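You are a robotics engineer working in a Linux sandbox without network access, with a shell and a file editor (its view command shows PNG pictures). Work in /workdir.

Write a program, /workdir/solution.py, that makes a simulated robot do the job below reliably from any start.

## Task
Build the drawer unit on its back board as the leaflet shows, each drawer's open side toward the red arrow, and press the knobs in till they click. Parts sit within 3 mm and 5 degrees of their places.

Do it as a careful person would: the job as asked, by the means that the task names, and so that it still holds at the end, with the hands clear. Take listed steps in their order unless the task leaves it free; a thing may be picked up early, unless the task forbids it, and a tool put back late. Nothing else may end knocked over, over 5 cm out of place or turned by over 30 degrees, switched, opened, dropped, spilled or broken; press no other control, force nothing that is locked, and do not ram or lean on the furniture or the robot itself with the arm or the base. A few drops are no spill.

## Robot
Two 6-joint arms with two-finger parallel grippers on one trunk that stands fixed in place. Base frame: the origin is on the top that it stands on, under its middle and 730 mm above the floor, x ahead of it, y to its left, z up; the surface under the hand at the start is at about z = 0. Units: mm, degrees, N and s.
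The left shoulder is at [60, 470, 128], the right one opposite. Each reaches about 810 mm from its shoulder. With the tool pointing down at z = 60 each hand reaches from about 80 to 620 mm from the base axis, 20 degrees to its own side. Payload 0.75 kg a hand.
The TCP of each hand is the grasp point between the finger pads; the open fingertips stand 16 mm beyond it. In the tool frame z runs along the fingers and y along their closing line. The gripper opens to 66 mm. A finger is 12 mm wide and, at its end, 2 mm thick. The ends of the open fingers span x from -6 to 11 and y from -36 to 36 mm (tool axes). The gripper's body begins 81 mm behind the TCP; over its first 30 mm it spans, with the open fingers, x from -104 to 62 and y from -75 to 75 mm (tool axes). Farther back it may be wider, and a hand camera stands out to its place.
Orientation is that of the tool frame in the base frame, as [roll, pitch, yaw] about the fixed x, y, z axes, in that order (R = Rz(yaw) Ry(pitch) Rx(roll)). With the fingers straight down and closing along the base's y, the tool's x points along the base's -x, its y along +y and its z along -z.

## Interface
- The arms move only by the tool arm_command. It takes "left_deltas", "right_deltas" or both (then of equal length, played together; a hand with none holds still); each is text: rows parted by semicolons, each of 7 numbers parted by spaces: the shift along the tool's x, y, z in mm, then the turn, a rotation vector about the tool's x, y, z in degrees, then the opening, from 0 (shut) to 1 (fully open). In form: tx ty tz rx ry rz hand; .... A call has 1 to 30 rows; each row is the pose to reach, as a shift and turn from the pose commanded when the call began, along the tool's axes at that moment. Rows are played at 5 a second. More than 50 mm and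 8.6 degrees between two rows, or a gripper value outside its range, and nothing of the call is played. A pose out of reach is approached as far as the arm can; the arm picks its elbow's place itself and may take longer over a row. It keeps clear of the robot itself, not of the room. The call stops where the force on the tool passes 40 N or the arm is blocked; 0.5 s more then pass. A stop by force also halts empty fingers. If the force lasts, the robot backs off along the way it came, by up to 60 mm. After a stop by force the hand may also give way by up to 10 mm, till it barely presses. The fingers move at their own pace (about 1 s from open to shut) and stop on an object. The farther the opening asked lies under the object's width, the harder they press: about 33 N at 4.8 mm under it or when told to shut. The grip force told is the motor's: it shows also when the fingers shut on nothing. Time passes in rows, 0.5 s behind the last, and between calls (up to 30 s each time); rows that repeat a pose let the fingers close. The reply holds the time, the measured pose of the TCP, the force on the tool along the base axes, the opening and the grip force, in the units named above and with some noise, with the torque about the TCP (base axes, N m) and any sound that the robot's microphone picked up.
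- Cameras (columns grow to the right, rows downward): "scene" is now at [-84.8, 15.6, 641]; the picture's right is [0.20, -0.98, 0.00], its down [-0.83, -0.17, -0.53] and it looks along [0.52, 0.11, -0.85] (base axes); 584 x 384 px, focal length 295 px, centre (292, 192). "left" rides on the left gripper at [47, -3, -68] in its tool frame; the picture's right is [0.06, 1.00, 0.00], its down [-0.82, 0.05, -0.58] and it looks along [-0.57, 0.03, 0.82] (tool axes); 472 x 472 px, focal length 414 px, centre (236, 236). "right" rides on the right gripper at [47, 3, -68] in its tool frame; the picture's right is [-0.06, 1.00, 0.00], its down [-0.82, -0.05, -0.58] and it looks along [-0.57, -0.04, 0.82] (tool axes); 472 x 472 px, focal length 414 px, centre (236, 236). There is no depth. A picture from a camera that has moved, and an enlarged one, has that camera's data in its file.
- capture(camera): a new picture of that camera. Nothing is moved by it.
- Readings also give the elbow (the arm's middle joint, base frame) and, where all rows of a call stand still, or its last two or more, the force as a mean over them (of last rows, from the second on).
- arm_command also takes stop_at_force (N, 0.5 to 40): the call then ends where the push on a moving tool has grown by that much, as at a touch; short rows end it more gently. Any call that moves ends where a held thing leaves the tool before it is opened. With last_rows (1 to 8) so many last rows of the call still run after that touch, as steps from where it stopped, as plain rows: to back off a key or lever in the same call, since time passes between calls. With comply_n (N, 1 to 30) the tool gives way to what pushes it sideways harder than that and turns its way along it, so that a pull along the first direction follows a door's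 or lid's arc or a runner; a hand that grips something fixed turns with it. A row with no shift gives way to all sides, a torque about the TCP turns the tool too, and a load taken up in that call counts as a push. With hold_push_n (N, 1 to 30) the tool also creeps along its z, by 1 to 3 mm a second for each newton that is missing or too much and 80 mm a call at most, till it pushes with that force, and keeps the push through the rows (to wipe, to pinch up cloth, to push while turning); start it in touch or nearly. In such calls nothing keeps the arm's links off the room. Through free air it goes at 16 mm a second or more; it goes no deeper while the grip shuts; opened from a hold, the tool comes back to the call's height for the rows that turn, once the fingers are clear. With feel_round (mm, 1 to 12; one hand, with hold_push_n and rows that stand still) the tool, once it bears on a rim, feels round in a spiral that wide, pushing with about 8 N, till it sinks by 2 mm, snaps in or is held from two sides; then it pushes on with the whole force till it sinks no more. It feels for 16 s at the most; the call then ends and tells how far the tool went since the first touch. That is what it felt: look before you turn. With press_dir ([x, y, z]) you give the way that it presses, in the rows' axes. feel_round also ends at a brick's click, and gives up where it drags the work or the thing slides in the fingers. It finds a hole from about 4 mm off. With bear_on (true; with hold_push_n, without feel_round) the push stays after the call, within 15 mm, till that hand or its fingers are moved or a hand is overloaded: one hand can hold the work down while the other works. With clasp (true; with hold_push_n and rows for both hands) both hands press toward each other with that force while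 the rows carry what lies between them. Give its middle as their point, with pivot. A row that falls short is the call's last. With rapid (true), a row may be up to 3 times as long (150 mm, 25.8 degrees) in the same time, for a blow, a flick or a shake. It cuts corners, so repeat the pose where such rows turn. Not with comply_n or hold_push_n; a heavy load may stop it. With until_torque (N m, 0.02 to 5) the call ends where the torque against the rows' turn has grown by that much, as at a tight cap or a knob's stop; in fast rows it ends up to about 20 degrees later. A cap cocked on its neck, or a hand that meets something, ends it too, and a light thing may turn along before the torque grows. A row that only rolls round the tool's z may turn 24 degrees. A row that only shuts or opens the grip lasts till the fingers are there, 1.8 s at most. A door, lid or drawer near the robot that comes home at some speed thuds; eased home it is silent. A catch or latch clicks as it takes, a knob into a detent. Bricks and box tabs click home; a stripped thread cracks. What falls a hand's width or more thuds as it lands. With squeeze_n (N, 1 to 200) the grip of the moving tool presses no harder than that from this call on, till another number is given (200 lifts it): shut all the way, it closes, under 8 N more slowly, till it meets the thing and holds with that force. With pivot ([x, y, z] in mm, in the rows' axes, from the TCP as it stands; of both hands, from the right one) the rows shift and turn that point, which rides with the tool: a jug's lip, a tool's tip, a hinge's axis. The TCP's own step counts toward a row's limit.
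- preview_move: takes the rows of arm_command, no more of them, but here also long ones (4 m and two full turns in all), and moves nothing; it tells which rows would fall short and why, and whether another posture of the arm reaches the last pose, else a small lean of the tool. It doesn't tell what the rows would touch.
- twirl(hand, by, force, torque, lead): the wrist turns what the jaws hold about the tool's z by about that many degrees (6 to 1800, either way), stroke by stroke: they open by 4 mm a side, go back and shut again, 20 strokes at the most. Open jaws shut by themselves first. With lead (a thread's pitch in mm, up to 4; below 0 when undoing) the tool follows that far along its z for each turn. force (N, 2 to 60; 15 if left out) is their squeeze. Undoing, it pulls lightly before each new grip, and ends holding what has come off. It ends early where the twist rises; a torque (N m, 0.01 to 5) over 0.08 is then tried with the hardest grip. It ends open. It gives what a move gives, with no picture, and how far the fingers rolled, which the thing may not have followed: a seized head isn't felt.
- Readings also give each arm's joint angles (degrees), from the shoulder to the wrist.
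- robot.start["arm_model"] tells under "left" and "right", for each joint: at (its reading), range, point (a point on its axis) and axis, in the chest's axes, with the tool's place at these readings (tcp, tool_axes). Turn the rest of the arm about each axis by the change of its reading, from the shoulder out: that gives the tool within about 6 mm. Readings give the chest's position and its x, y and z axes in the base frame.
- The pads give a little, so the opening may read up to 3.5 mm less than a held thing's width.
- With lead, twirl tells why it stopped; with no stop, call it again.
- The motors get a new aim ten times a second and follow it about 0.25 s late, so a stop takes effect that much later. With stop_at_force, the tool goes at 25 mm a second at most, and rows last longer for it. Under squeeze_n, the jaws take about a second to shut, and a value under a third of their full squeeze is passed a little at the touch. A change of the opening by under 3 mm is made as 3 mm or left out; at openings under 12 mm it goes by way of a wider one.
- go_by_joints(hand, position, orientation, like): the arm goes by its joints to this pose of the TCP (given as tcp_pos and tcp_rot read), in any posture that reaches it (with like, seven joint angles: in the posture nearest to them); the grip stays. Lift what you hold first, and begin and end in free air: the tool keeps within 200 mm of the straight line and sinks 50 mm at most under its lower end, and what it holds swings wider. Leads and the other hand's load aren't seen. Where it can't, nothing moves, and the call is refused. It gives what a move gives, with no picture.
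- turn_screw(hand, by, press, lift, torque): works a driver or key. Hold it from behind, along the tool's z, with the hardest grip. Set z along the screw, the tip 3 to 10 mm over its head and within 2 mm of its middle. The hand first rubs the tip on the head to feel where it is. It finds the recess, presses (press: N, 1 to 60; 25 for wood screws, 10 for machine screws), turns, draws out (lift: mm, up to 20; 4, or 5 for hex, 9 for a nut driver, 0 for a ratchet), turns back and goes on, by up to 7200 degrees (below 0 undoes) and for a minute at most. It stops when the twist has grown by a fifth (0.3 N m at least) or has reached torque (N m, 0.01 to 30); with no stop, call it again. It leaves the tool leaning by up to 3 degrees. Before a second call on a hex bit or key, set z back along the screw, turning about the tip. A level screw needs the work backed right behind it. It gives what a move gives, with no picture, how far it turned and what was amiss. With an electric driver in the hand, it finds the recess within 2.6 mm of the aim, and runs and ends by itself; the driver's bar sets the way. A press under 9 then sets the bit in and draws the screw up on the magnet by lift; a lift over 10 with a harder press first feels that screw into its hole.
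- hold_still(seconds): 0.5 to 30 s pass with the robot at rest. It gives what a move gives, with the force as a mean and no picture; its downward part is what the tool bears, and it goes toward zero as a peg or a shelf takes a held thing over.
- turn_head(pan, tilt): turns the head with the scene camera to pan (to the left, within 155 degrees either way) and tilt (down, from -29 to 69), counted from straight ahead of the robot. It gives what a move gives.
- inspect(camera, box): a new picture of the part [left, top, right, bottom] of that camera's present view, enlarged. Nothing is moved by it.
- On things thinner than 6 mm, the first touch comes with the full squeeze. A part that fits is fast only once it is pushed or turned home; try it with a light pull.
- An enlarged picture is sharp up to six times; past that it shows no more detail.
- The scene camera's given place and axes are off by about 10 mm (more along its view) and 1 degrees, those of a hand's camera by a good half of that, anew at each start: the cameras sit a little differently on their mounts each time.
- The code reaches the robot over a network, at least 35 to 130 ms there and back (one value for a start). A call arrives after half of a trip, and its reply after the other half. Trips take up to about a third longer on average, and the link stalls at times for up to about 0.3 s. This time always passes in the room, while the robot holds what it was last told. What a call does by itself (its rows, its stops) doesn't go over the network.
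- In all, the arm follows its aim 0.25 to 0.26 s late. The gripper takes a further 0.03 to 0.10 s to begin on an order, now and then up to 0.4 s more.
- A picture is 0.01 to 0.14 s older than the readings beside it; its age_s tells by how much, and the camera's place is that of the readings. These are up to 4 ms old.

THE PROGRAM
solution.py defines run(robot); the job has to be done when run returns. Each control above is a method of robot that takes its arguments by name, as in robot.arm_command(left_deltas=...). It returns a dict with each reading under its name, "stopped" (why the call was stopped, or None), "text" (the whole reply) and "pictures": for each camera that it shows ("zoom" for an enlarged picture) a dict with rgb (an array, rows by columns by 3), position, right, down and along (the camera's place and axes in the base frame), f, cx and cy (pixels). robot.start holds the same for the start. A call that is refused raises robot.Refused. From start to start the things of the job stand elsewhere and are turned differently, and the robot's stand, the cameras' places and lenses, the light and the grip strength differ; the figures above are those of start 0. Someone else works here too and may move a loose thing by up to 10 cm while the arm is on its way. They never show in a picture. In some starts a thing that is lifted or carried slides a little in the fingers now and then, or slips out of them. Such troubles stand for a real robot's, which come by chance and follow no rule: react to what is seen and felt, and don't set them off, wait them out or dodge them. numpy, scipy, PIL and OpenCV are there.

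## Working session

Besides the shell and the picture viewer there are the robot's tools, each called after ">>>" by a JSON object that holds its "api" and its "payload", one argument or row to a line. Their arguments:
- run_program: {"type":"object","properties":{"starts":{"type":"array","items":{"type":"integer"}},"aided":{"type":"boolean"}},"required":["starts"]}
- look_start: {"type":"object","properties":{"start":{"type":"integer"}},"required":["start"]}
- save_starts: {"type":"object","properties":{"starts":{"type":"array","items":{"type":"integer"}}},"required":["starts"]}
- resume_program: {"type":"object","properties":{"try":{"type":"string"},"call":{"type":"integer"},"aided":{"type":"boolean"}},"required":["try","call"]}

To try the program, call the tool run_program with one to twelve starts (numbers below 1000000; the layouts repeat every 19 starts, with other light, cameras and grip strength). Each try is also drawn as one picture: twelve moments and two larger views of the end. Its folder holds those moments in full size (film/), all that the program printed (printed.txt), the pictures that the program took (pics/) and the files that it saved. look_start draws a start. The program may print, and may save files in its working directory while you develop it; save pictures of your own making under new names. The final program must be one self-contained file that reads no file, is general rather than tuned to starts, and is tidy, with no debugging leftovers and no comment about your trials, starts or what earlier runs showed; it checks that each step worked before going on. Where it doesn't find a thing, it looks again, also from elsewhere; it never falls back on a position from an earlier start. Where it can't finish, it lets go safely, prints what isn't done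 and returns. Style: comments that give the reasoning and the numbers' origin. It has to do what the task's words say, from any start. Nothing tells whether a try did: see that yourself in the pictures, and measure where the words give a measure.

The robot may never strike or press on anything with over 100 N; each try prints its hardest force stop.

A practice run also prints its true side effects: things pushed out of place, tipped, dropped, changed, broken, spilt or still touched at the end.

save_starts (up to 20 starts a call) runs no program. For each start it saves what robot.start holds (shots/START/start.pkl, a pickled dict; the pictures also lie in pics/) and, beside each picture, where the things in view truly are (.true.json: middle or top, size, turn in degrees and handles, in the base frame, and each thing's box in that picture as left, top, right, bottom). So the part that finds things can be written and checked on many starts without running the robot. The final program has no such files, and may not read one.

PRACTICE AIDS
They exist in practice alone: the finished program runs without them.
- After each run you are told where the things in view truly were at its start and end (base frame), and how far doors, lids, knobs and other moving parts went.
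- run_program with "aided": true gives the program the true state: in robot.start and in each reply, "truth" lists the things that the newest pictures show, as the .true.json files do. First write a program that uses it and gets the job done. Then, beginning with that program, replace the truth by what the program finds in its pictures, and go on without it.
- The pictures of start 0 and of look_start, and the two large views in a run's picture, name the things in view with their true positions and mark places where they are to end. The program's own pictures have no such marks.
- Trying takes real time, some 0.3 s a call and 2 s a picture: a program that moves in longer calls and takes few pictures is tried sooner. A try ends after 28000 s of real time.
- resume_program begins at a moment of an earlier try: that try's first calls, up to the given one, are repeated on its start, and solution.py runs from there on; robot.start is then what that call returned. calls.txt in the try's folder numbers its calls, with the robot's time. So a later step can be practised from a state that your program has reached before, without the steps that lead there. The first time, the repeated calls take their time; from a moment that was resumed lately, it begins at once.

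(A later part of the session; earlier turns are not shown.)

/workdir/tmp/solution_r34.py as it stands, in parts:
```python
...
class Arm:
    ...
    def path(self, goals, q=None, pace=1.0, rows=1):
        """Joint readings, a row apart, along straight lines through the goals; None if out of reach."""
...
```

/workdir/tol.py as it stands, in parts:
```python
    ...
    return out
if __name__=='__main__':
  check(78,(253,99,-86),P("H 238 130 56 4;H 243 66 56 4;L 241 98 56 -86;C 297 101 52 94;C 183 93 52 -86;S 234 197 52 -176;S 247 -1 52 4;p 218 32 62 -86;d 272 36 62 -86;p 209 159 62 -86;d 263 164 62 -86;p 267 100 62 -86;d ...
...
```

View /workdir/runs/034_start119/film.png

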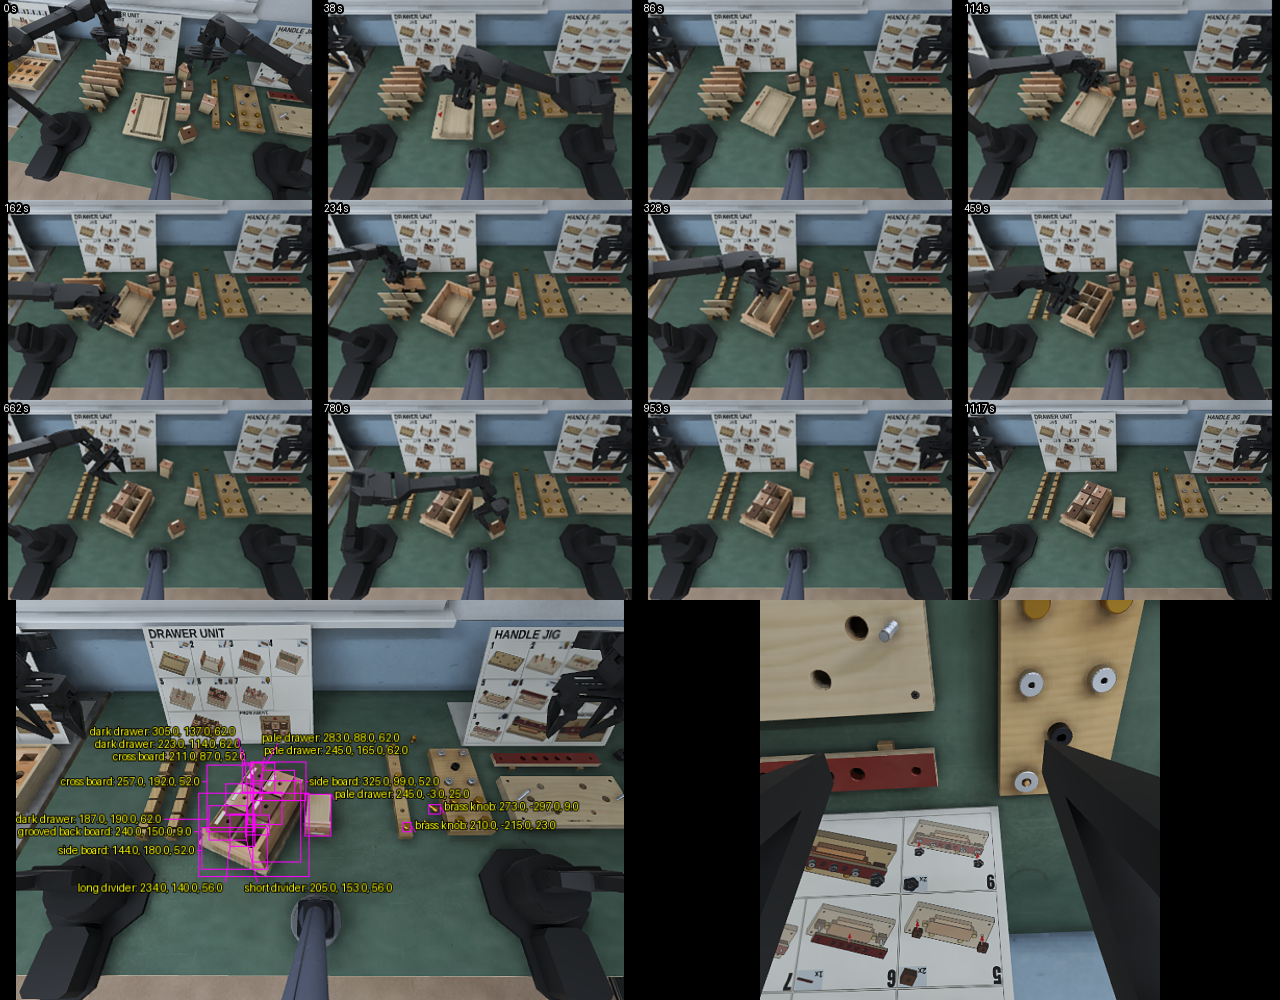

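View /workdir/runs/034_start121/film.png

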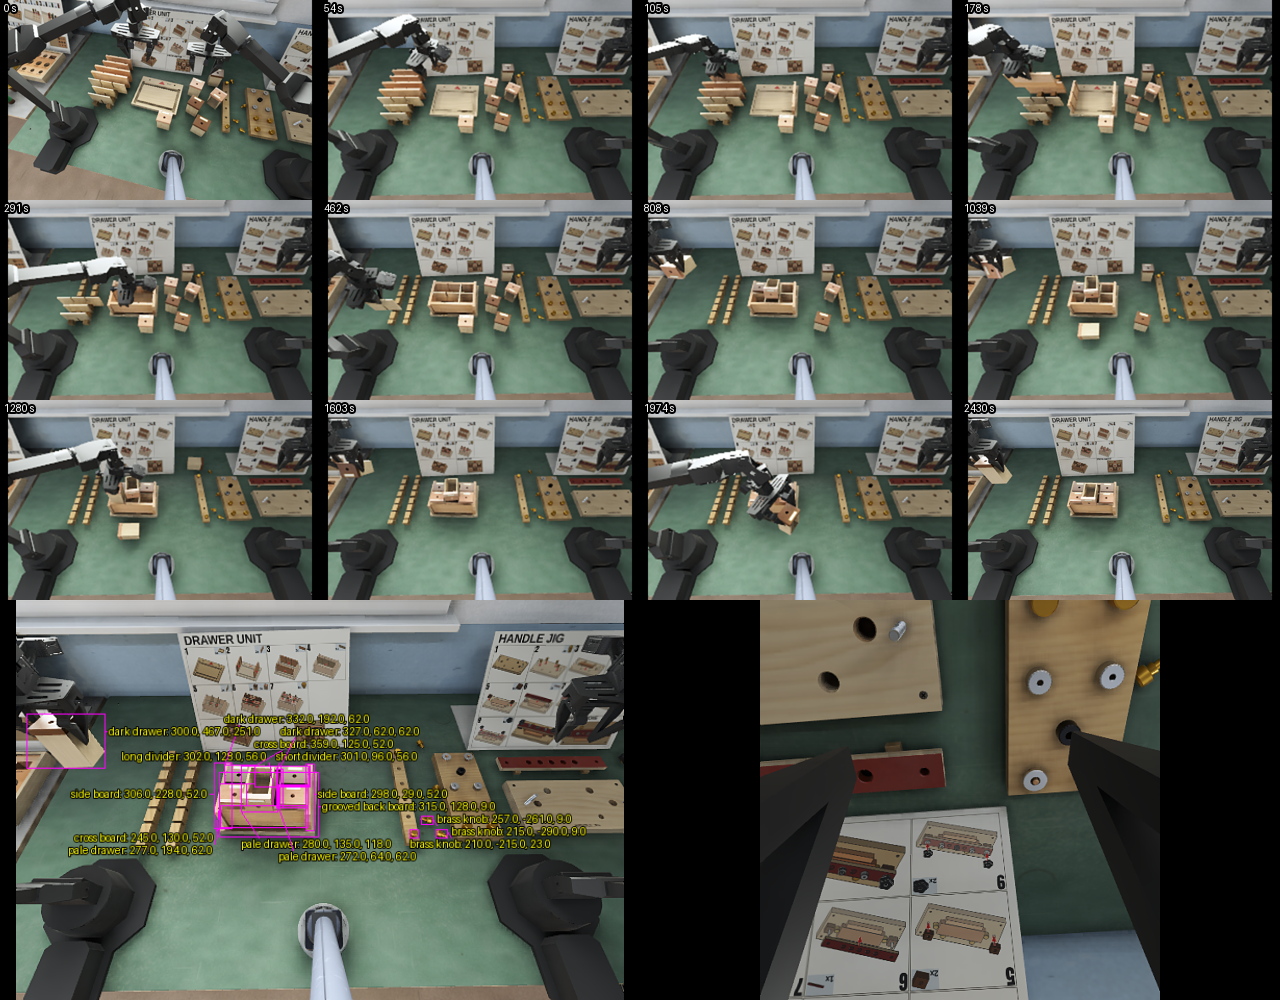

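```bash
cd /workdir && sed -n 14,62p src/e_rig.py; cat src/g_kinds.py
```

```text
        local = local[:, (abs(local - middles[0]) < halves[0] + enough).all(0)]
        if local.size:
            outside = abs(local - middles[1:]) - halves[1:]
            enough = min(enough, (np.sqrt((np.maximum(outside, 0) ** 2).sum(1)) + np.minimum(outside.max(1), 0)).min())
    return enough


@lru_cache(maxsize=None)
def slides(step):
    """Ways in which a thing can move between the pads: along the tool's x and z, and round its y."""
    return np.array([shift(x * step, 0, z * step) @ turn(y=angle)
                     for x in range(-8, 9) for z in range(-6, 13) for angle in range(-27, 28, 3)])


def squared(T, grip):
    """The pose of a thing in the tool's frame, once the pads have centred and squared it; its place along them stays."""
    return from_step(to_step(T @ grip.T) * [1, 0, 1, 0, 1, 0]) @ inv(grip.T)


# near, last: the shares of edges found, of the first thing by the hand's camera and of the last thing in all.
Explanation = namedtuple("Explanation", "merit found near last poses")


class Rig:
    """Both arms and the cameras, and the things on the table that they have to keep clear of."""

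    def __init__(self, robot):
        self.robot = robot
        self.left, self.right = self.arms = [Arm(side, robot.start) for side in ("left", "right")]
        self.scene = View(robot.start["pictures"]["scene"])
        self.things = [Thing("pole", POLE, np.eye(4))]
        self.calibration = np.zeros(27)
        self.clicked = False
        self.taken = None           # the way by which the thing in a hand was taken

    @property
    def mishaps(self):
        return Trouble, self.robot.Refused, ValueError, cv2.error       # the last two from a fit that has nothing to go on

    def other(self, arm):
        return self.right if arm is self.left else self.left

    def besides(self, *things):
        return [each for each in self.things if each not in things]

    # ---- moving
    def send(self, arm, aims, **options):
        """Plays joint commands, and listens for a knob's click meanwhile."""
        aims = arm.spaced(aims)


# ---------------------------------------------------------------- how each kind of part is held and put in
class Grip(namedtuple("Grip", "cost T width opening cock", defaults=[0])):
    """T: the tool in the frame of the held part. cock: by how much the fingers stand askew to its faces before they shut."""

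    @property
    def aim(self):
        return self.T @ shift(z=TIP / 2) @ turn(x=self.cock) @ shift(z=-TIP / 2) if self.cock else self.T


def grips(point, depth, width, gap, tilts, flips=(0, 180), cost=0.0, lean_cost=0.4):
    """Grips across a part's y, the fingertips `depth` beyond a point and open by `gap` on each side.

    Leaning the hand lengthens the arm's reach, but takes room: each degree off the first tilt has a cost.
    """
    return [Grip(cost + lean_cost * abs(tilt - tilts[0]),
                 shift(*point) @ turn(y=tilt) @ turn(z=flip) @ DOWN @ shift(*[0, 0, depth] - PAD),
                 width, min(width + 2 * gap, FULL_OPENING)) for tilt in tilts for flip in flips]


TILTS = (0, 10, -10, 20, -20, 30, -30, 40, -40)


def board_grips(thickness, top, depth, offsets):
    return [grip for x in offsets
            for grip in grips((x, 0, top - depth), 0, thickness, 7, TILTS, cost=0.3 * (abs(x) - abs(offsets[0])))]


def board_rescues(half, top):
    """Grips for a board that has fallen: at its middle or a corner, deep or shallow, with the jaws wide or narrow.

    The hand is too broad to lie parallel to a board that lies on the rails. Its jaws are set round the edge askew
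    instead, and turn the board as they shut.
    """
    sides = [(x, tilt) for x in (0, half[0] - 22) for tilt in (-20, 0, 20, 40, 55)] + [(half[0] - 22, 70)]
    return [Grip(cost + 0.6 * abs(cock) + 0.15 * abs(tilt) + 0.05 * x, grip.T, grip.width, grip.opening + 0.4 * abs(cock), cock)
            for (x, tilt), s, (depth, gap, cost), cock
            in product(sides, (1, -1), ((24, 7, 0), (13, 7, 12), (13, 3, 22)), (0, 12, -12, 24, -24, 35, -35, 44, -44))
            if x or s > 0
            for grip in grips((s * x, 0, top - depth), 0, 2 * half[1], gap, (s * tilt,))]


# A drawer is held by its front: across its height, deep and with the jaws wide or, in a tight spot, less deep and narrow;
# else across its width.
DRAWER_TILTS = TILTS + (50, -50, 60, -60)
DRAWER_GRIPS = [grip._replace(T=turn(z=yaw) @ grip.T)
                for yaw, width, depth, gap, cost
                in ((0, 51, 18, 7.5, 0), (0, 51, 13, 7.5, 6), (0, 51, 13, 4, 12), (90, 61, 13, 2.5, 20))
                for grip in grips((0, 0, FRONT_TOP - depth), 0, width, gap, DRAWER_TILTS, cost=cost)]
# One that has fallen may have to be laid elsewhere first: by its middle out of a tight spot, by its back if that is up.
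# Across its open side only the upper wall bears, so there the pads stay near that wall.
DRAWER_RESCUES = [grip._replace(T=turn(z=yaw) @ grip.T)
                  for yaw, width, z, depth, tilts in ((90, 57, 45, 0, (90, -90, 70, -70)), (0, 47, 45, -18, (90, -90)),
                                                      (90, 57, 18, 0, (135, -135, 150, -150)))
                  for grip in grips((0, 0, z), depth, width, 4.5, tilts, cost=60, lean_cost=0)]
DRAWER_RESTS = [np.eye(4)] + [shift(z=depth) @ turn(x=90) @ turn(z=yaw) @ shift(z=-44)
                              for yaw, depth in ((0, 24.5), (180, 24.5), (90, 29.5), (-90, 29.5))]

# A knob that is held at 45 degrees to its axis can be taken lying and put in standing; the hand's camera is then on
# the side of the head, since the other side of the hand is too bulky to go near the table. The grips across it serve
# mainly to fetch a knob from a tight spot: by the head, by the peg, or end to end. The last are for one on its head.
KNOB_GRIPS = grips((0, 0, 20), 4.5, 18, 6, (45, 40, 50, 30, 15), (0,))
for gap, cost in ((6, 8), (3, 12)):
    KNOB_GRIPS += grips((0, 0, 20), 5, 18, gap, (90, 75, 105), cost=cost, lean_cost=0.1) \
        + grips((0, 0, 0), 5, 9, gap + 1, (90,), cost=cost + 10) + grips((0, 0, 13), 5, KNOB_TOP, gap, (90,), (90, -90), cost + 6)
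KNOB_GRIPS += grips((0, 0, 18), 4, 18, 6, (135, 150, 120), cost=25)


class Kind:
    """A kind of part that goes straight down into a slot, cell or hole with half a millimetre of play.

    The arm is good to about 1 mm only. So the part is leant until one lower corner leads, that corner is dipped
    well inside the opening and drawn against its walls, and the part is righted about it while the walls guide it.
    An entry is a list of phases, with a fresh look after each, and a phase is a list of rows. A row is: that corner's
    shift along and across the part (from its place, outward) and its height over the rim; the roll and pitch; how far
    the other end trails across; the push along, across and up in N; where the push acts (1 at the corner, -1 at the
    other end); and the rows of time that the step takes.

    rim, pauses, drops: the heights over its seat at which the part enters, at which it is looked at on its way
    down, and from which it may be left to slide home where the fingers have no room to follow.
    """

    def __init__(self, name, shape, half, rim, entry, grips, pauses=(), drops=(0,), sides=(1, -1), rests=(), rescues=()):
        self.name, self.shape, self.half, self.rim, self.entry = name, shape, half, rim, entry
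        self.pauses, self.drops, self.top = pauses, drops, shape.corners()[:, 2].max()
        self.corners = [np.array([i * half[0], j * half[1], 0]) for i in (1, -1) for j in sides]
        self.rests = rests              # how it is set down on the table, the proper way first; a board goes in the rack
        self.grips = sorted(grips, key=lambda grip: grip.cost)
        self.rescues = sorted(grips + list(rescues) if rests else board_rescues(half, self.top), key=lambda grip: grip.cost)

    def step(self, target, corner, along, across, up, roll=0, pitch=0, trail=0, push=(0, 0, 0), where=0, rows=1):
        """The part's pose for an entry row, with the push, its point and the rows."""
        i, j = np.sign(corner[:2])
        T = target @ shift(*(corner + [i * along, j * across, self.rim + up])) \
            @ turn(z=i * j * np.degrees(trail / (2 * self.half[0]))) @ turn(y=i * pitch) @ turn(x=-j * roll) @ shift(*-corner)
        return T, target[:3, :3] @ (np.array(push) * [i, j, 1]), apply(T, corner * [where, 1, 1]), rows

    def level(self, height, push=(0, 0, -1), rows=1):
        """The row that holds the part straight over its seat."""
        return 0, 0, height - self.rim, 0, 0, 0, push, 0, rows

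    def height(self, offset):
        """How high the part's highest lower corner is, from its pose as seen from its seat."""
        return max(apply(offset, [corner, -corner])[:, 2].max() for corner in self.corners)

    def fault(self, phase, offset, corner):
        """0 if a phase of the entry has worked; else by how much to shift it along, outward, at the next try."""
        along, across, up = (apply(offset, corner) - corner) * [*np.sign(corner[:2]), 1] - [0, 0, self.rim]
        if phase < len(self.entry) - 1:
            # The corner has stayed on top of the wall, or has gone down beside the notch and on past it.
            return 1.3 if along < -2.7 or up < -1.2 and across > 2.2 else -1.3 * (up > -1.2)
        return 0.8 * (self.height(offset) > self.rim - min(4, 0.3 * self.rim))        # the other end has stayed on top

    def alike(self, T):
        """The poses that look the same as T. A lying knob may be gripped aslant, to keep one finger off a wall."""
        if self.shape in (SIDE_BOARD, CROSS_BOARD):
            return [T, T @ shift(z=self.top) @ turn(y=180)]
        if self.shape is not KNOB:
            return [T]
        if abs(T[2, 2]) > 0.9:
            return [T @ turn(z=spin) for spin in range(0, 360, 30)]
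        upward = T @ turn(z=np.degrees(np.arctan2(T[2, 1], T[2, 0])))
        return [upward @ turn(z=spin) for spin in (0, 20, -20)]


# Rolled by 12 degrees, a 12 mm board wedges 3.6 mm deep in its groove, with both lower edges under the rim.
GROOVE_ENTRY = [[(-5, -4.5, 4, 12, 4, 0, (0, 0, 0), 1, 3),
                 (-5, -4, -2.5, 12, 4, 0, (0, 0, -1), 1, 3),
                 (-4, 0, -3.5, 10, 4, 0, (0, 1.2, -2), 1, 3),
                 (-3, 0, -4.5, 0, 4, 0, (0, 1.2, -2), 1, 5),
                 (0, 0, -4.5, 0, 3.5, 0, (1, 1.2, -2), 1, 3),
                 (0, 0, -6, 0, 0, 0, (1, 0.8, -2), 1, 5),
                 (0, 0, -8, 0, 0, 0, (0.3, 0, -4), 0, 3),
                 (0, 0, -8, 0, 0, 0, (0, 0, -4), 0, 2)]]


def slot_entry(half, rim):
    """Back into the rack, whose slots are open at the ends; `rim` is the one that the rows count from."""
    return [[(0, -aside * half, SLOT_DEPTH + up - rim, roll, 0, 0, push, 0, rows) for aside, up, roll, push, rows in phase]
            for phase in
            (((0.8, 4, 12, (0, 0, 0), 2), (0.8, -2.5, 12, (0, 0, 0), 4), (0, -3.5, 10, (0, 1.2, -1), 4),
              (0, -4.5, 0, (0, 1.2, -1.5), 6), (0, -6, 0, (0, -0.6, -1.5), 3)),
             ((0, -SLOT_DEPTH, 0, (0, 0, -1), 6), (0, -SLOT_DEPTH, 0, (0, 0, -1), 2)))]


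def notch_entry(half, roll, pitch, out, push):
    """Into two notches, one end after the other; between them the leading end goes `out` and presses by `push`.

    The first touch swivels a long board between the pads, so it is looked at again before the other end goes down.
    """
    # Where it is pushed outward, the corner starts farther in, and is rolled less so as to slide freely in its notch.
    aside, inset, eased, deep = 0.75 * half + 0.3, 1.4 + 0.7 * push, roll - 3 * push, 2.7 + push
    # The corner is dipped without a push, since in free air a newton moves the soft arm by 3 to 4 mm.
    return [[(-inset, -aside, 3, roll, pitch, 0, (0, 0, 0), 1, 2),
             (-inset, -aside, -3, roll, pitch, 0, (0, 0, 0), 1, 4),
             (-1.4, -aside / 2, -deep, roll, pitch, 0, (0.3 * push, 0.2, -0.7), 1, 2),
             (push - 1.4, 0, -deep, eased, pitch, 0, (push, 1, -1), 1, 3)],
            [(out, 0, -deep, eased, pitch * 0.6, aside * 0.7, (push, 0.7, -0.7), 1, 3),
             (out, 0, -2.7, eased, 0.3, aside * 0.7, (push, 0.7, -1), 0.3, 3),
             (out, 0, -2.7, eased, -0.2, 0, (push, 1.3, -1.5), -0.3, 3),
             (out, 0, -4, 0, 0, 0, (push, 1, -1.5), 0, 6)]
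            + [(out / 2, 0, -6, 0, 0, 0, (push, side, -1), -0.4, 3) for side in (-1, 1)]
            + [(0, 0, -9, 0, 0, 0, (0, 0, -0.5), 0, 3)]]


# Leant by 10 degrees both ways, a drawer's other corners stay 3 mm over the rim while the first is drawn to the walls.
CELL_ENTRY = [[(-3, -3, 4, 10, 9, 0, (0, 0, 0), 1, 3),
               (-3, -3, -5.5, 10, 9, 0, (0, 0, 0), 1, 3),
               (0, 0, -5.5, 10, 9, 0, (0.9, 0.9, 0), 1, 4),
               (0, 0, -5.5, 9, 8, 0, (0.9, 0.9, 0), 1, 2),
               (0, 0, -6.5, 0, 0, 0, (0.8, 0.8, -0.5), 1, 7),
               (0.5, 0.5, -11, 0, 0, 0, (0, 0, -0.5), 0, 3)]]

# A hole is countersunk, so a peg finds it by itself from 2 mm off; it is drawn round a small circle to find it from more.
# It is aimed 0.7 mm aside, since the leaning hand gives way by that much as the peg touches.
HOLE_ENTRY = [[(0.7, 0, 2, 0, 0, 0, (0, 0, 0), 0, 3), (0.7, 0, -3, 0, 0, 0, (0, 0, -1), 0, 3)]
              + [(0.7, 0, -4, 0, 0, 0, (x, y, -2), 0, 1) for x, y in ((1, 0), (0, 1), (-1, 0), (0, -1), (1, 0))]
              + [(0.7, 0, -6, 0, 0, 0, (0, 0, -3), 0, 4)]]

# A side board leans outward at a touch, so what goes between the two is shifted by a third of a notch's depth;
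# the cross boards stand fast. These lead with their inner edge, since a push outward would tip a side board.
SIDES = Kind("side board", SIDE_BOARD, (71, 6), GROOVE_DEPTH, GROOVE_ENTRY,
             board_grips(12, 83, 32, (0, 14, -14, 28, -28, 42, -42)))
CROSSES = Kind("cross board", CROSS_BOARD, (96.5, 6), 83, notch_entry(6, 12, 3.5, 1.2, 0),
               board_grips(12, 83, 32, (0, 20, -20)), (45, 25), (0, 5), sides=(1,))
LONGS = Kind("long divider", LONG_DIVIDER, (96.5, 3), WALL_TOP, notch_entry(3, 15, 3.5, 1.2, 0),
             board_grips(6, 75, 32, (0,)), (40, 20), (0, 8, 16))
# A short divider's slot meets the long one's 37 mm over its seat. It is held over that slot, since a push beside it
# tips the whole frame, and so has to be let go before the fingers come down on the long divider.
SHORTS = Kind("short divider", SHORT_DIVIDER, (54.5, 3), WALL_TOP, notch_entry(3, 15, 5, 0, 0.9),
              board_grips(6, 75, 24, (0,)), (41, 32.5), (27, 31))
# A drawer is let go while the fingers are still clear of its neighbours' fronts, and slides down by itself.
DRAWERS = Kind("drawer", DRAWER, (28.5, 23.5), WALL_TOP, CELL_ENTRY, DRAWER_GRIPS, drops=(6, 12, 18, 24),
               rests=DRAWER_RESTS, rescues=DRAWER_RESCUES)
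KNOBS = Kind("knob", KNOB, (3, 3), PEG, HOLE_ENTRY, KNOB_GRIPS, drops=(0, 3), sides=(1,), rests=[LYING])
KINDS = {kind.name: kind for kind in (SIDES, CROSSES, LONGS, SHORTS, DRAWERS, KNOBS)}

# The back board is drawn over the table by a strip between a groove and its edge, with one finger in the groove.
BACK_GRIPS = [grip._replace(T=turn(z=yaw) @ grip.T)
              for yaw, inner, outer, aside
              in ((0, 63.25, 105, 60), (180, 63.25, 80, 60), (90, 105.25, 115, 30), (-90, 105.25, 115, 30))
              for x in (0, aside, -aside)
              for grip in grips((x, (inner + outer) / 2, -5), 0, outer - inner, 3.5, TILTS[:7], cost=0.1 * abs(x))]

# The leaflet's steps 2 to 7. Each place comes with all the ways round in which a part may take it.
Step = namedtuple("Step", "kind places colour", defaults=[None])
CELLS = [("dark" if (column + row) % 2 == 0 else "pale", shift(64 * (column - 1), 27 - 54 * row))
         for row in (0, 1) for column in (0, 1, 2)]
STEPS = [Step(SIDES, [flat(s * SIDE_X, 0, 90 * s, -GROOVE_DEPTH)]) for s in (1, -1)] \
    + [Step(CROSSES, [flat(0, s * CROSS_Y, 90 + 90 * s, -GROOVE_DEPTH)]) for s in (1, -1)] \
    + [Step(LONGS, [flat(0, 0, yaw) for yaw in (0, 180)])] \
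    + [Step(SHORTS, [flat(s * DIVIDER_X, 0, yaw) for yaw in (90, -90)]) for s in (1, -1)] \
    + [Step(DRAWERS, [cell], colour) for colour, cell in CELLS] \
    + [Step(KNOBS, KNOBS.alike(cell @ shift(0, HOLE_Y, FRONT_TOP - PEG))) for _, cell in CELLS]
```

```bash
cd /workdir && cat src/h_survey.py; cat dv.py devrec.py exp.py
```

```text
# ---------------------------------------------------------------- knowing what is where
def region(x, y, z):
    return np.array([[i, j, k] for i in x for j in y for k in z], float)


class Bench(Rig):
    """Finds the things on the table, and finds them again when they have been moved."""

    def __init__(self, robot):
        super().__init__(robot)
        self.unit, self.walls, self.done, self.todo = None, [], [], list(STEPS)
        self.lost = []                      # the parts that have got away, where they were last seen
        self.left_at = None                 # the arm and the place where the present step's part may have been let go

    def holder(self):
        return next((arm for arm in self.arms if arm.held), None)

    def named(self, *names):
        return [thing for thing in self.things if thing.name in names]

    def nearest_arm(self, point):
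        return min((arm for arm in self.arms if not arm.held), key=lambda arm: np.linalg.norm(point - arm.shoulder))

    def left_over(self, kind, colour=None):
        """How many parts of a kind are still to be taken up."""
        return sum(step.kind is kind and colour in (None, step.colour)
                   for step in self.todo[bool(self.holder() or self.left_at):])

    def missing(self, kind):
        return max(0, self.left_over(kind) - len(self.named(kind.name)))

    def prepare(self):
        try:
            self.first_look()
        except self.mishaps:        # something may have been moved meanwhile
            self.first_look()

    def first_look(self):
        """Finds the things with the scene camera, and calibrates the arms on them."""
        for arm in self.arms[::-1]:
            arm.sightings = []
            self.park(arm)
        for pan, tilt in ((0, 58), (0, 53), (-10, 61), (10, 56)):
            self.robot.turn_head(pan=pan, tilt=tilt)
            self.scene, self.things = View(self.robot.capture(camera="scene")["pictures"]["scene"]), self.things[:1]
            if self.find_back_board() and self.find_fixtures():
                break
        for name in ("unit", "rack", "strip"):
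            if not self.named(name):
                raise Trouble("the %s isn't to be seen" % name.replace("unit", "back board"))
        self.find_drawers()
        strip = self.named("strip")[0].T[:3, 3]
        drawers = np.mean([each.T[:3, 3] for each in self.named("drawer")] + [strip] * 3, axis=0)
        middle = apply(self.unit.T, [0, 12, 0])
        self.learn(self.right, [drawers + [0, 0, 30], strip + [0, -60, 0], middle])
        self.learn(self.left, [middle, self.named("cross board")[0].T[:3, 3] + [40, 0, 50]])
        self.find_drawers()

    def find_back_board(self):
        """Finds the back board, and by its known size the scene camera's true height and lean."""
        for T in search(self.scene, BACK_BOARD, flat(290, 50, 0, BACK_THICK), (240, 380), np.arange(0, 360, 6), 7, count=3):
            view = self.scene_view(apply(T, BACK_BOARD.corners()), margin=12)
            T = settle(view, BACK_BOARD, T, reaches=(16, 12, 8, 5))[1]
            # The camera's given place is least sure along its view, so it is tried nearer and farther, too.
            sight = unit(apply(inv(view.T), T[:3, 3]))
            fit = max((Fit([(view, BACK_BOARD, lambda x: (view.T @ from_step(x), T), ())], [10, 10, 20, 1.5, 1.5, 1.5],
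                           (10, 7, 4, 2.5, 4, 2.5, 1.5), [*ahead * sight, 0, 0, 0]) for ahead in (0, -20, 20, -40, 40)),
                      key=lambda fit: fit.share)
            note('back board', fit.share, T[:2, 3], heading(T), fit.x)
            if fit.share > 0.7:
                self.scene.T = view.T @ from_step(fit.x)
                self.unit = Thing("unit", BACK_BOARD, T)
                self.things.append(self.unit)
                return True
        return False

    def find_fixtures(self):
        """Finds what stands in a row with the kit; gives whether none of it is missing."""
        shares = []
        for name, shape, T, reach in (("rack", RACK, shift(330, 330), (150, 270)),
                                      ("leaflet", LEAFLET, shift(520, 50) @ LEAFLET_LEAN, (90, 280)),
                                      ("leaflet", LEAFLET, shift(500, -650) @ LEAFLET_LEAN, (90, 200)),
                                      ("tray", TRAY, shift(330, -420), (120, 220)),
                                      ("strip", STRIP, shift(330, -250), (120, 220))):
            poses = search(self.scene, shape, T, reach, np.arange(-9, 9.1, 1.5), 4, count=3, apart=15)
            share, T = best_of(self.scene, shape, poses)
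            if share > 0.5 and name != "leaflet":
                share, T = settle(self.scene_view(apply(T, shape.corners()), margin=6), shape, T)
            note(name, share, T[:2, 3], heading(T))
            shares.append(share)
            if share > 0.5 and name == "rack":
                self.things += [Thing(name, RAILS, T)] \
                    + [Thing(*board, T @ place) for board, place in zip(RACK_ORDER, RACK_PLACES)]
            elif share > 0.5:
                self.things += [Thing(name, shape, T)] + [Thing("next door", NEXT_DOOR, T)] * (name == "tray")
        return min(shares) > 0.5

    def look_from(self, arm, point, turned, height):
        """Brings a hand's camera over a point; gives whether there is room and reach for that."""
        tool = self.looking_at(arm, point, turned, height)
        q = arm.reach(tool)
        if q is None or arm.stretch(tool) > FULL_STRETCH - 10 or self.room(arm, q, FULL_OPENING) < 25:
            return False
        self.park(self.other(arm))
        arm.aim_opening = FULL_OPENING
        self.travel(arm, tool)
        return True

    def learn(self, arm, points):
        """Calibrates an arm: it looks at the first point from three sides, and once at each further one."""
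        for point, wanted in zip(points, range(3, 9)):
            for turned in (0, 60, -60, 30, -30, 90, -90):
                if len(arm.sightings) < wanted and self.look_from(arm, point, turned, 200):
                    self.sight(arm)
        if len(arm.sightings) < 2:
            raise Trouble("the %s hand's camera doesn't find the things" % arm.side)

    def still_there(self, thing):
        """Looks for a thing where it was; gives whether it was found."""
        view, others = self.scene_view(thing.corners, margin=8), self.besides(thing) + self.left.blinds + self.right.blinds
        share, T = max((settle(view, thing.shape, thing.T, others, reaches) for reaches in ((4, 2.5, 1.5), (10, 7, 4, 2.5, 1.5))),
                       key=lambda fit: fit[0])
        note('again', thing.name, share, to_step(inv(thing.T) @ T))
        if share > 0.7:
            thing.T = T
        return share > 0.7

    def find_unit(self):
        """Looks for the unit where it was, and up to 12 cm round there."""
        unit = self.unit
        if not self.still_there(unit):
            view = self.scene_view(unit.corners, margin=60)
            share, T = best_of(view, unit.shape, search(view, unit.shape, unit.T, (120, 120), np.arange(-60, 61, 4), 4, 3, 12))
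            if share < 0.4:
                raise Trouble("the unit isn't to be seen")
            view = self.scene_view(apply(T, unit.shape.corners()), margin=8)
            unit.T = settle(view, unit.shape, T, self.besides(unit), (8, 5, 3, 1.5))[1]

    def find_part(self, part):
        """Looks round where a board or a drawer was, from the head and from above; gives whether it was found."""
        for arm in self.arms:
            self.park(arm)
        point = part.corners.mean(0) * [1, 1, 0] + [0, 0, 30]
        views = [(self.scene_view(point + region((-170, 170), (-170, 170), (-30, 60))), self.left.blinds + self.right.blinds)]
        arm = self.nearest_arm(point)
        for turns in ((0, 30, -30), (80, 110, 50), (-80, -110, -50)):
            if any(self.look_from(arm, point, turned, height) for height in (230, 180) for turned in turns):
                views.append((self.hand_view(arm), arm.blinds))
            merit, T = find_fallen(views, part.shape, DRAWER_FALLS if part.shape is DRAWER else BOARD_FALLS, point, self.things)
            if merit > 15:      # a chance fit to other things' edges reaches about 10
                break
        if merit < 4:
            return False
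        part.T, part.fallen = T, part.shape is not DRAWER or lean(T) > 4 or abs(T[2, 3]) > 5
        if not part.fallen:
            part.T = flat(*T[:2, 3], heading(T))
            part.colour = shade(views[0][0], part, self.things + views[0][1]) or part.colour
        note('found', part.name, part.T[:3, 3], lean(T), part.colour)
        self.things.append(part)
        return True

    def find_drawers(self):
        """While some are missing: the whole table, then its quarters, enlarged more, and then through the hands' cameras."""
        quarters = [(x, y) for x in ((-20, 310), (230, 570)) for y in ((-330, 30), (-50, 300))]
        for x, y in [((-20, 570), (-250, 250))] + quarters:
            if self.missing(DRAWERS):
                for arm in self.arms:
                    self.park(arm)
                view = self.scene_view(region(x, y, (0, 90)))
                self.things += find_drawers(view, list(self.things), self.missing(DRAWERS), self.scene_view)
        for point in region((150, 300, 450), (-170, 0, 170), [FRONT_TOP]):
            arm = self.nearest_arm(point)
            if self.missing(DRAWERS) and arm.sightings and any(self.look_from(arm, point, 0, height) for height in (260, 200)):
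                view = self.hand_view(arm)
                self.things += find_drawers(view, self.things + arm.blinds, self.missing(DRAWERS), lambda points: view)
        # Where one colour is complete, those whose colour isn't clear have the other.
        for colour, rest in (("dark", "pale"), ("pale", "dark")):
            if sum(each.colour == colour for each in self.named("drawer")) == self.left_over(DRAWERS, colour):
                for each in self.named("drawer"):
                    each.colour = each.colour or rest
        note('drawers', [(d.T[:2, 3].round(), round(heading(d.T)), d.colour) for d in self.named("drawer")])

    def find_knobs(self):
        """The scene camera shows where there is brass; a hand's camera, from near by, how each knob lies."""
        self.things = self.besides(*self.named("knob"))
        for arm in self.arms:
            self.park(arm)
        strip, points = self.named("strip")[0].T, []
        for corners in (apply(strip, region((-150, 190), (-120, 30), (0, 30))), region((40, 560), (-350, 400), (0, 30))):
            view = self.scene_view(corners)
            least = 60 * (view.f / 750) ** 2        # a quarter of a knob's head
            points += [view.on_level(middle, 15) for middle, _, _ in blobs(brass(cv2.GaussianBlur(view.rgb, (0, 0), 0.7)), least)]
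        # The tray's screws are brass too, and the rack's rails and the leaflets' drawings may look so.
        points = [(point, 90) for point in points if not any(inside(point, each, 3) for each in self.named("tray", "unit"))
                  and not hidden([point], self.scene.T[:3, 3], self.named("rack", "leaflet", "next door"))[0]]
        # Then where the scene camera can't see them: behind the strip, and round where one has fallen.
        points += [(point, 90) for point in apply(strip, [[x, -35, 15] for x in (-110, 0, 110)])]
        points += [(part.T[:3, 3] * [1, 1, 0] + [x, y, 15], 200) for part in self.lost if part.shape is KNOB
                   for x, y in ((0, 0), (110, 0), (-110, 0), (0, 110), (0, -110))]
        note('brass', [np.round(point[:2]).tolist() for point, _ in points])
        found, looked, wanted = [], [], self.left_over(KNOBS)
        turns = np.roll((0, 90, -90), len(self.lost))       # after a loss, from another side than before
        for point, height in points:
            sure = [apply(T, [0, 0, 15]) for share, T in found if share > 0.68]
            if len(sure) < wanted and all(np.linalg.norm(point - each) > 20 for each in sure + looked):
                looked.append(point)
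                arm = self.nearest_arm(point)
                if any(self.look_from(arm, point, turned, height + more) for more in (0, 80) for turned in turns):
                    found = best_knobs(found + find_knobs(self.hand_view(arm), self.things, arm.blinds))
        for share, T in found[:wanted]:
            note('  knob', T[:3, 3], T[:3, 2], share)
            self.things.append(Thing("knob", KNOB, T))

    def lose(self, thing):
        self.things = self.besides(thing)
        self.lost.append(thing)

    def find_lost(self):
        self.lost = [part for part in self.lost
                     if part.shape is KNOB or self.missing(KINDS[part.name]) and not self.find_part(part)]
        for arm in self.arms:
            self.park(arm)

    def survey(self):
        """Looks at all that may have been moved. Knobs are looked for when they are needed."""
        for arm in self.arms:
            self.park(arm)
        self.find_unit()
        self.things = self.besides(*self.named("knob"))
        parts = [thing for thing in self.things if thing.name in KINDS]
        self.find_lost()        # first, since what has fallen may hide the others
        # A board in the rack may be hidden by one that has fallen, but can't have gone far.
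        moved = [part for part in parts if not self.still_there(part) and (part.fallen or part.shape is DRAWER)]
        for part in moved:
            self.lose(part)
        if moved:
            self.find_lost()
        self.find_drawers()
# offline helpers
import glob,pickle,json,sys,time
import os
for f in sorted(glob.glob(os.environ.get('SRC','/workdir/src')+'/[a-y]_*.py')): exec(compile(open(f).read(),f,'exec'))
np.set_printoptions(suppress=True,linewidth=170,precision=2)
def loadpic(f):
    f=f[:-4] if f.endswith('.png') else f
    j=json.load(open(f+'.json')); j['rgb']=cv2.imread(f+'.png')[:,:,::-1].copy(); return j
def overlay(view,items,scale=2,others=(),cam=None):
    im=cv2.resize(view.rgb.astype(np.uint8),None,fx=scale,fy=scale,interpolation=cv2.INTER_CUBIC)
    cam=view.T if cam is None else cam
    for k,t in enumerate(items):
        p,a=visible_edges(view,cam,t.shape,t.T,[o for o in [*items,*others] if o is not t],2)
        for u in view.pixels(apply(inv(cam)@t.T,p))*scale:
            cv2.circle(im,(int((u[0]-.5)*16),int((u[1]-.5)*16)),10,[(255,0,0),(0,255,255),(0,80,255),(255,0,255)][k%4],-1,cv2.LINE_AA,4)
    return im
def sheet(ims,cols,path='/workdir/tmp/a.png'):
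    h=max(i.shape[0] for i in ims);w=max(i.shape[1] for i in ims); M=np.zeros((h*((len(ims)+cols-1)//cols),w*cols,3),np.uint8)
    for k,i in enumerate(ims): M[(k//cols)*h:(k//cols)*h+i.shape[0],(k%cols)*w:(k%cols)*w+i.shape[1]]=i
    cv2.imwrite(path,M[:,:,::-1])
def picfiles(folder): return sorted((f for f in glob.glob(folder+'/pics/*.png') if '/000_' not in f),key=lambda f:int(f.split('/')[-1].split('_')[0]))
class Replay:
    """Gives back the replies of a run, whatever is asked."""
    class Refused(Exception): pass
    def __init__(s,folder):
        s.folder=folder; s.log=pickle.load(open(folder+'/calls.pkl','rb')); s.k=0
        n=int(folder.rstrip('/').split('start')[-1])
        if os.path.exists(folder+'/start.pkl'): s.start=pickle.load(open(folder+'/start.pkl','rb'))
        else: s.start=pickle.load(open(f'/workdir/shots/{n}/start.pkl','rb'))
        s.files=picfiles(folder); s.p=0
    def __getattr__(s,name):
        def g(**k):
            n,nm,kk,r=s.log[s.k]; s.k+=1; assert nm==name,(n,nm,name)
            r=dict(r)
            if name in('capture','inspect'):
                r['pictures']={kk['camera'] if name=='capture' else 'zoom':loadpic(s.files[s.p])}; s.p+=1
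            return r
        return g
import os
def note(*a):
    print(*[('%.2f' % x if isinstance(x, float) else x) for x in a])
def pics_at(folder,calls,size=420,cols=4,kinds=('capture','inspect')):
    """A sheet of the last pictures taken at or before these calls."""
    log=pickle.load(open(folder+'/calls.pkl','rb')); files=picfiles(folder)
    taken=[(c[0],c[1],f) for c,f in zip([c for c in log if c[1] in('capture','inspect')],files)]; ims=[]
    for n in calls:
        for kind in kinds:
            m,_,f=[t for t in taken if t[0]<=n and t[1]==kind][-1]
            im=cv2.imread(f)[:,:,::-1]; s=size/max(im.shape[:2]); im=np.ascontiguousarray(cv2.resize(im,None,fx=s,fy=s,interpolation=cv2.INTER_AREA if s<1 else cv2.INTER_CUBIC))
            cv2.putText(im,'%s:%d'%(folder[-3:],m),(5,20),0,0.6,(255,0,0),2); ims.append(im)
    return ims


# ---- development only
import pickle, time, os, traceback
np.set_printoptions(suppress=True, linewidth=170, precision=2)
class Rec:
    def __init__(s, robot):
        s.r = robot; s.start = robot.start; s.Refused = robot.Refused; s.log = []; s.n = 0; s.t = robot.start.get('t', 0); s.truth = robot.start.get('truth')
    def __getattr__(s, name):
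        f = getattr(s.__dict__['r'], name)
        def g(**k):
            s.n += 1
            r = f(**k); s.t = r.get('t', s.t)
            if r.get('truth'): s.truth = r['truth']
            s.log.append((s.n, name, k, {a: b for a, b in r.items() if a != 'pictures'}))
            return r
        return g
    def save(s): pickle.dump(s.log, open('calls.pkl', 'wb')); pickle.dump(dict(s.start), open('start.pkl', 'wb'))
def truth_things(robot):
    t = robot.truth
    if isinstance(t, dict): t = t.get('things', t.get('scene'))
    return t
import sys, types
def _register():
    if __name__ not in sys.modules or not hasattr(sys.modules[__name__], 'Rig'):
        m = types.ModuleType(__name__); m.__dict__.update(globals()); sys.modules[__name__] = m
def checkpoint(robot, name, state):
    _register(); names = {id(v): k for k, v in globals().items() if isinstance(v, (Shape, Kind))}
    class P(pickle.Pickler):
        def persistent_id(s, o):
            if isinstance(o, Rec): return 'robot'
            return names.get(id(o))
        def reducer_override(s, o):
            if isinstance(o, View):
                d = dict(o.__dict__); d['maps'] = {}; d['rgb'] = d['rgb'].astype(np.uint8)
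                return (_mkview, (d,))
            return NotImplemented
    with open('ck_%03d_%s.pkl' % (robot.n + getattr(robot, 'n0', 0) if False else robot.n, name), 'wb') as f: P(f).dump(state)
    note('checkpoint', name, 'after call', robot.n, 't', robot.t)
def _mkview(d):
    v = View.__new__(View); v.__dict__.update(d); v.rgb = v.rgb.astype(np.float32); return v
def restore(robot, path):
    class U(pickle.Unpickler):
        def persistent_load(s, k): return robot if k == 'robot' else globals()[k]
        def find_class(s, m, n): return robot.Refused if n == 'Refused' else globals()[n] if n in globals() and not m.startswith(('numpy', 'builtins', 'scipy')) else super().find_class(m, n)
    robot.n = int(os.path.basename(path).split('_')[1])
    job = U(open(path, 'rb')).load(); job.__dict__.pop('mishaps', 0)
    for a in job.arms: a.__dict__.setdefault('span', 0.0)
    return job
def upgrade(job):
    """Brings a checkpoint of run 023 up to date."""
    if not hasattr(job, 'walls'):
        job.walls = [Wall(job.unit, p) for k, p in job.done[:2]]; job.things += job.walls
        job.unit.shape = Shape().add(BACK_BOARD)
        for k, p in job.done[2:]: job.unit.shape.add(k.shape, p)
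    return job
def run(robot):
    robot = Rec(robot); t0 = time.time()
    try: go(robot)
    except Exception as e: note(traceback.format_exc()); print(repr(e))
    robot.save(); print('real %.0f sim %.0f calls %d' % (time.time() - t0, robot.t, robot.n))
def note(*a):
    with open('notes.txt', 'a') as f: print(*[('%.2f' % x if isinstance(x, float) else x) for x in a], file=f)
def go(robot):
    job=Job(robot); job.prepare(); checkpoint(robot,'ready',job); rest(robot,job)
def rest(robot,job):
    try:
        while job.todo:
            job.persist(job.next_step); checkpoint(robot,'s%d'%(len(job.done)-1),job)
        job.persist(job.finish)
        print('ALL DONE')
    except job.mishaps as e:
        print('FAILED',e); job.give_up()
```

```bash
cd /workdir && sed -n '/^def find_fallen/,/^def /p' src/f_find.py; grep -n "FALLS" -B2 -A8 src/f_find.py | head -90; ls runs/034_start119/pics | grep png | tail -60 | tr '\n' ' '; grep -n "Trouble" runs/034_start121/printed.txt | head -3; ls runs/*/ck_*s11.pkl | tr '\n' ' '
```

```text
def find_fallen(views, shape, rests, point, others):
    """The best fit for a thing that has come to rest within 17 cm of a point.

    rests: pairs of a tilt and the height of what it rests on. A plain block of the thing's size is tried with these,
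    all over the table; then the thing is fitted freely.
    """
    middle, half = (each[0, :, 0] for each in shape.extents())
    block = Shape().block(*half[:2], -half[2], half[2])

    def room(T, shape):
        points = apply(T, shape.cloud())
        return min(clearance(points, others), points[:, 2].min())

    spots = point * [1, 1, 0] + np.mgrid[-170:171:5, -170:171:5, :1].reshape(3, -1).T
    for view, blinds in views:
        view.heed = unexplained(view, others, blinds)
    poses = [flat(*point[:2], yaw, level - apply(tilt, block.corners())[:, 2].min()) @ tilt
             for tilt, level in rests for yaw in np.arange(0, 180, 7.5)]
    scores, starts = sum(scan(view, block, poses, spots - point * [1, 1, 0], 5, True) for view, _ in views), []
    for k, spot in zip(*np.unravel_index(np.argsort(-scores, axis=None)[:3000], scores.shape)):
        T = slid(poses[k], *(spots[spot] - point)[:2], 0)
        if len(starts) < 10 and room(T, block) > -7 \
                and all(abs(apply(T, block.corners()) - apply(each, block.corners())).max() > 14 for each in starts):
            starts.append(T)
    # These lie up to 10 mm and 10 degrees off, which is more than a fit is sure to bridge among so many edges.
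    steps, closer = np.random.default_rng(0).normal(size=(2500, 6)), starts
    for size in (6, 4, 2.5):
        moves = np.array([from_step(size * step) for step in steps])
        closer = [likeliest([view for view, _ in views], Thing("", block, T), T @ moves, others, 1)[0] for T in closer]
    fits = [fit_in_views(views, shape, lambda x: T @ flip @ from_step(x) @ shift(*-middle), [10] * 6, others)
            for T in starts + closer for flip in (np.eye(4), turn(x=180), turn(y=180), turn(z=180))]
    fits = [(merit, T) for merit, T in fits if room(T, shape) > -4 and clearance(apply(T, [middle]), others) > 0]
    fits.append((0, None) if shape is DRAWER else find_leaning(views, shape, point, others))
    note('  fallen', round(fits[-1][0]), [round(fit[0]) for fit in sorted(fits, key=lambda fit: -fit[0]) if fit[0]][:12])
    return max(fits, key=lambda fit: fit[0])


def find_lean(view, wall, others):
75-# A board comes to rest on the table, in the rack's slots, on its rails or on the unit.
76-UNIT_TOP = BACK_THICK + WALL_TOP
77:BOARD_FALLS = [(turn(x=angle), level) for level, angles in ((0, (-75, -60, -45, -30, 30, 45, 60, 75, 90)), (8, [0]),
78-                                                           (RAIL_TOP, range(-75, 91, 15)), (UNIT_TOP, [90])) for angle in angles]
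79:DRAWER_FALLS = [(turn(*axis * angle), level) for level, angles in ((0, range(-75, 91, 15)), (UNIT_TOP, [90]))
80-                for angle in angles for axis in np.eye(3)[:2]]
81-
82-
83-def leaning(shape, neighbour, side, angle, foot, along, give):
84-    """The pose of a board that leans on one in the rack, which gives way by some mm; foot: the height that it stands at."""
85-    (_, half, top), (_, thick, height), cos = shape.corners().max(0), neighbour.shape.corners().max(0), np.cos(np.radians(angle))
86-    foot -= neighbour.T[2, 3]
87-    below = min(top, (height - foot) / cos)
500_left.png 501_zoom.png 504_left.png 505_zoom.png 509_right.png 518_zoom.png 519_zoom.png 521_right.png 524_zoom.png 526_right.png 536_zoom.png 537_zoom.png 539_right.png 541_zoom.png 542_zoom.png 545_right.png 550_right.png 551_zoom.png 554_right.png 560_left.png 565_left.png 566_zoom.png 569_left.png 570_zoom.png 573_left.png 574_zoom.png 576_left.png 577_zoom.png 579_left.png 580_zoom.png 582_left.png 583_zoom.png 585_left.png 586_zoom.png 588_left.png 589_zoom.png 592_left.png 593_zoom.png 596_zoom.png 597_zoom.png 598_zoom.png 599_zoom.png 600_zoom.png 601_zoom.png 602_zoom.png 603_zoom.png 604_zoom.png 605_zoom.png 606_zoom.png 607_zoom.png 608_zoom.png 609_zoom.png 610_zoom.png 611_zoom.png 612_zoom.png 613_zoom.png 614_zoom.png 615_zoom.png 616_zoom.png 617_zoom.png 1:Trouble, with 8 of 19 parts in: the left arm stopped: stopped in row 12 (left hand): the held thing left the tool; the commanded pose is now the measured one.
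2:Trouble, with 8 of 19 parts in: the drawer isn't in its place.
3:Trouble, with 8 of 19 parts in: the left hand can't reach a pose.
runs/019_start15/ck_462_s11.pkl runs/019_start2/ck_395_s11.pkl runs/020_start33/ck_613_s11.pkl runs/021_start20/ck_423_s11.pkl runs/021_start22/ck_457_s11.pkl runs/021_start26/ck_399_s11.pkl runs/021_start33/ck_467_s11.pkl runs/021_start37/ck_514_s11.pkl runs/023_start20/ck_419_s11.pkl runs/023_start26/ck_414_s11.pkl runs/023_start42/ck_429_s11.pkl runs/023_start46/ck_440_s11.pkl runs/023_start47/ck_511_s11.pkl runs/023_start48/ck_419_s11.pkl runs/024_start3/ck_588_s11.pkl runs/024_start4/ck_626_s11.pkl runs/024_start6/ck_669_s11.pkl runs/026_start38/ck_552_s11.pkl runs/026_start40/ck_437_s11.pkl runs/026_start49/ck_564_s11.pkl runs/026_start50/ck_534_s11.pkl runs/026_start51/ck_407_s11.pkl runs/026_start53/ck_555_s11.pkl runs/026_start54/ck_575_s11.pkl runs/027_start56/ck_473_s11.pkl runs/027_start59/ck_528_s11.pkl runs/027_start60/ck_600_s11.pkl runs/027_start62/ck_499_s11.pkl runs/027_start66/ck_428_s11.pkl runs/027_start69/ck_568_s11.pkl runs/027_start73/ck_467_s11.pkl runs/027_start74/ck_515_s11.pkl runs/031_start57/ck_534_s11.pkl runs/031_start58/ck_550_s11.pkl runs/031_start61/ck_620_s11.pkl runs/031_start63/ck_529_s11.pkl runs/031_start64/ck_504_s11.pkl runs/031_start65/ck_482_s11.pkl runs/031_start67/ck_519_s11.pkl runs/031_start68/ck_531_s11.pkl runs/031_start70/ck_410_s11.pkl runs/031_start71/ck_582_s11.pkl runs/031_start72/ck_460_s11.pkl runs/031_start75/ck_550_s11.pkl runs/033_start101/ck_582_s11.pkl runs/033_start103/ck_472_s11.pkl runs/033_start106/ck_473_s11.pkl runs/033_start107/ck_473_s11.pkl runs/033_start108/ck_444_s11.pkl runs/033_start109/ck_522_s11.pkl runs/033_start110/ck_525_s11.pkl runs/033_start112/ck_520_s11.pkl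 runs/033_start113/ck_583_s11.pkl runs/033_start95/ck_434_s11.pkl runs/033_start96/ck_517_s11.pkl runs/033_start98/ck_565_s11.pkl 
```

```bash
cd /workdir && cat > lp.py <<'E'
import sys,glob,os,cv2,numpy as np
def pics(d):
    calls=[l.split() for l in open(d+'/calls.txt')]
    taken=[c for c in calls if c[3] in('capture','inspect')]
    files=sorted((f for f in glob.glob(d+'/pics/*.png') if '/000_' not in f),key=lambda f:int(f.split('/')[-1].split('_')[0]))
    assert len(files)==len(taken),(len(files),len(taken))
    return [(int(c[0]),float(c[1]),f) for c,f in zip(taken,files)]
def sheet(d,t0,t1,out,size=320,cols=6,step=1):
    ps=[p for p in pics(d) if t0<=p[1]<=t1][::step]; M=np.zeros((size*((len(ps)+cols-1)//cols),size*cols,3),np.uint8)
    for k,(n,t,f) in enumerate(ps):
        im=cv2.imread(f); s=size/max(im.shape[:2]); im=cv2.resize(im,None,fx=s,fy=s,interpolation=cv2.INTER_AREA)[:size,:size].copy()
        cv2.putText(im,'%d %.0fs %s'%(n,t,os.path.basename(f)[:-4]),(3,16),0,0.5,(0,0,255),2)
        M[k//cols*size:k//cols*size+im.shape[0],k%cols*size:k%cols*size+im.shape[1]]=im
    cv2.imwrite(out,M); print(len(ps),M.shape)
if __name__=='__main__': sheet(sys.argv[1],float(sys.argv[2]),float(sys.argv[3]),sys.argv[4])
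E
python3 lp.py runs/034_start121 600 760 tmp/a.png; python3 lp.py runs/034_start119 830 1120 tmp/b.png
```

```text
38 (2240, 1920, 3)
56 (3200, 1920, 3)
```

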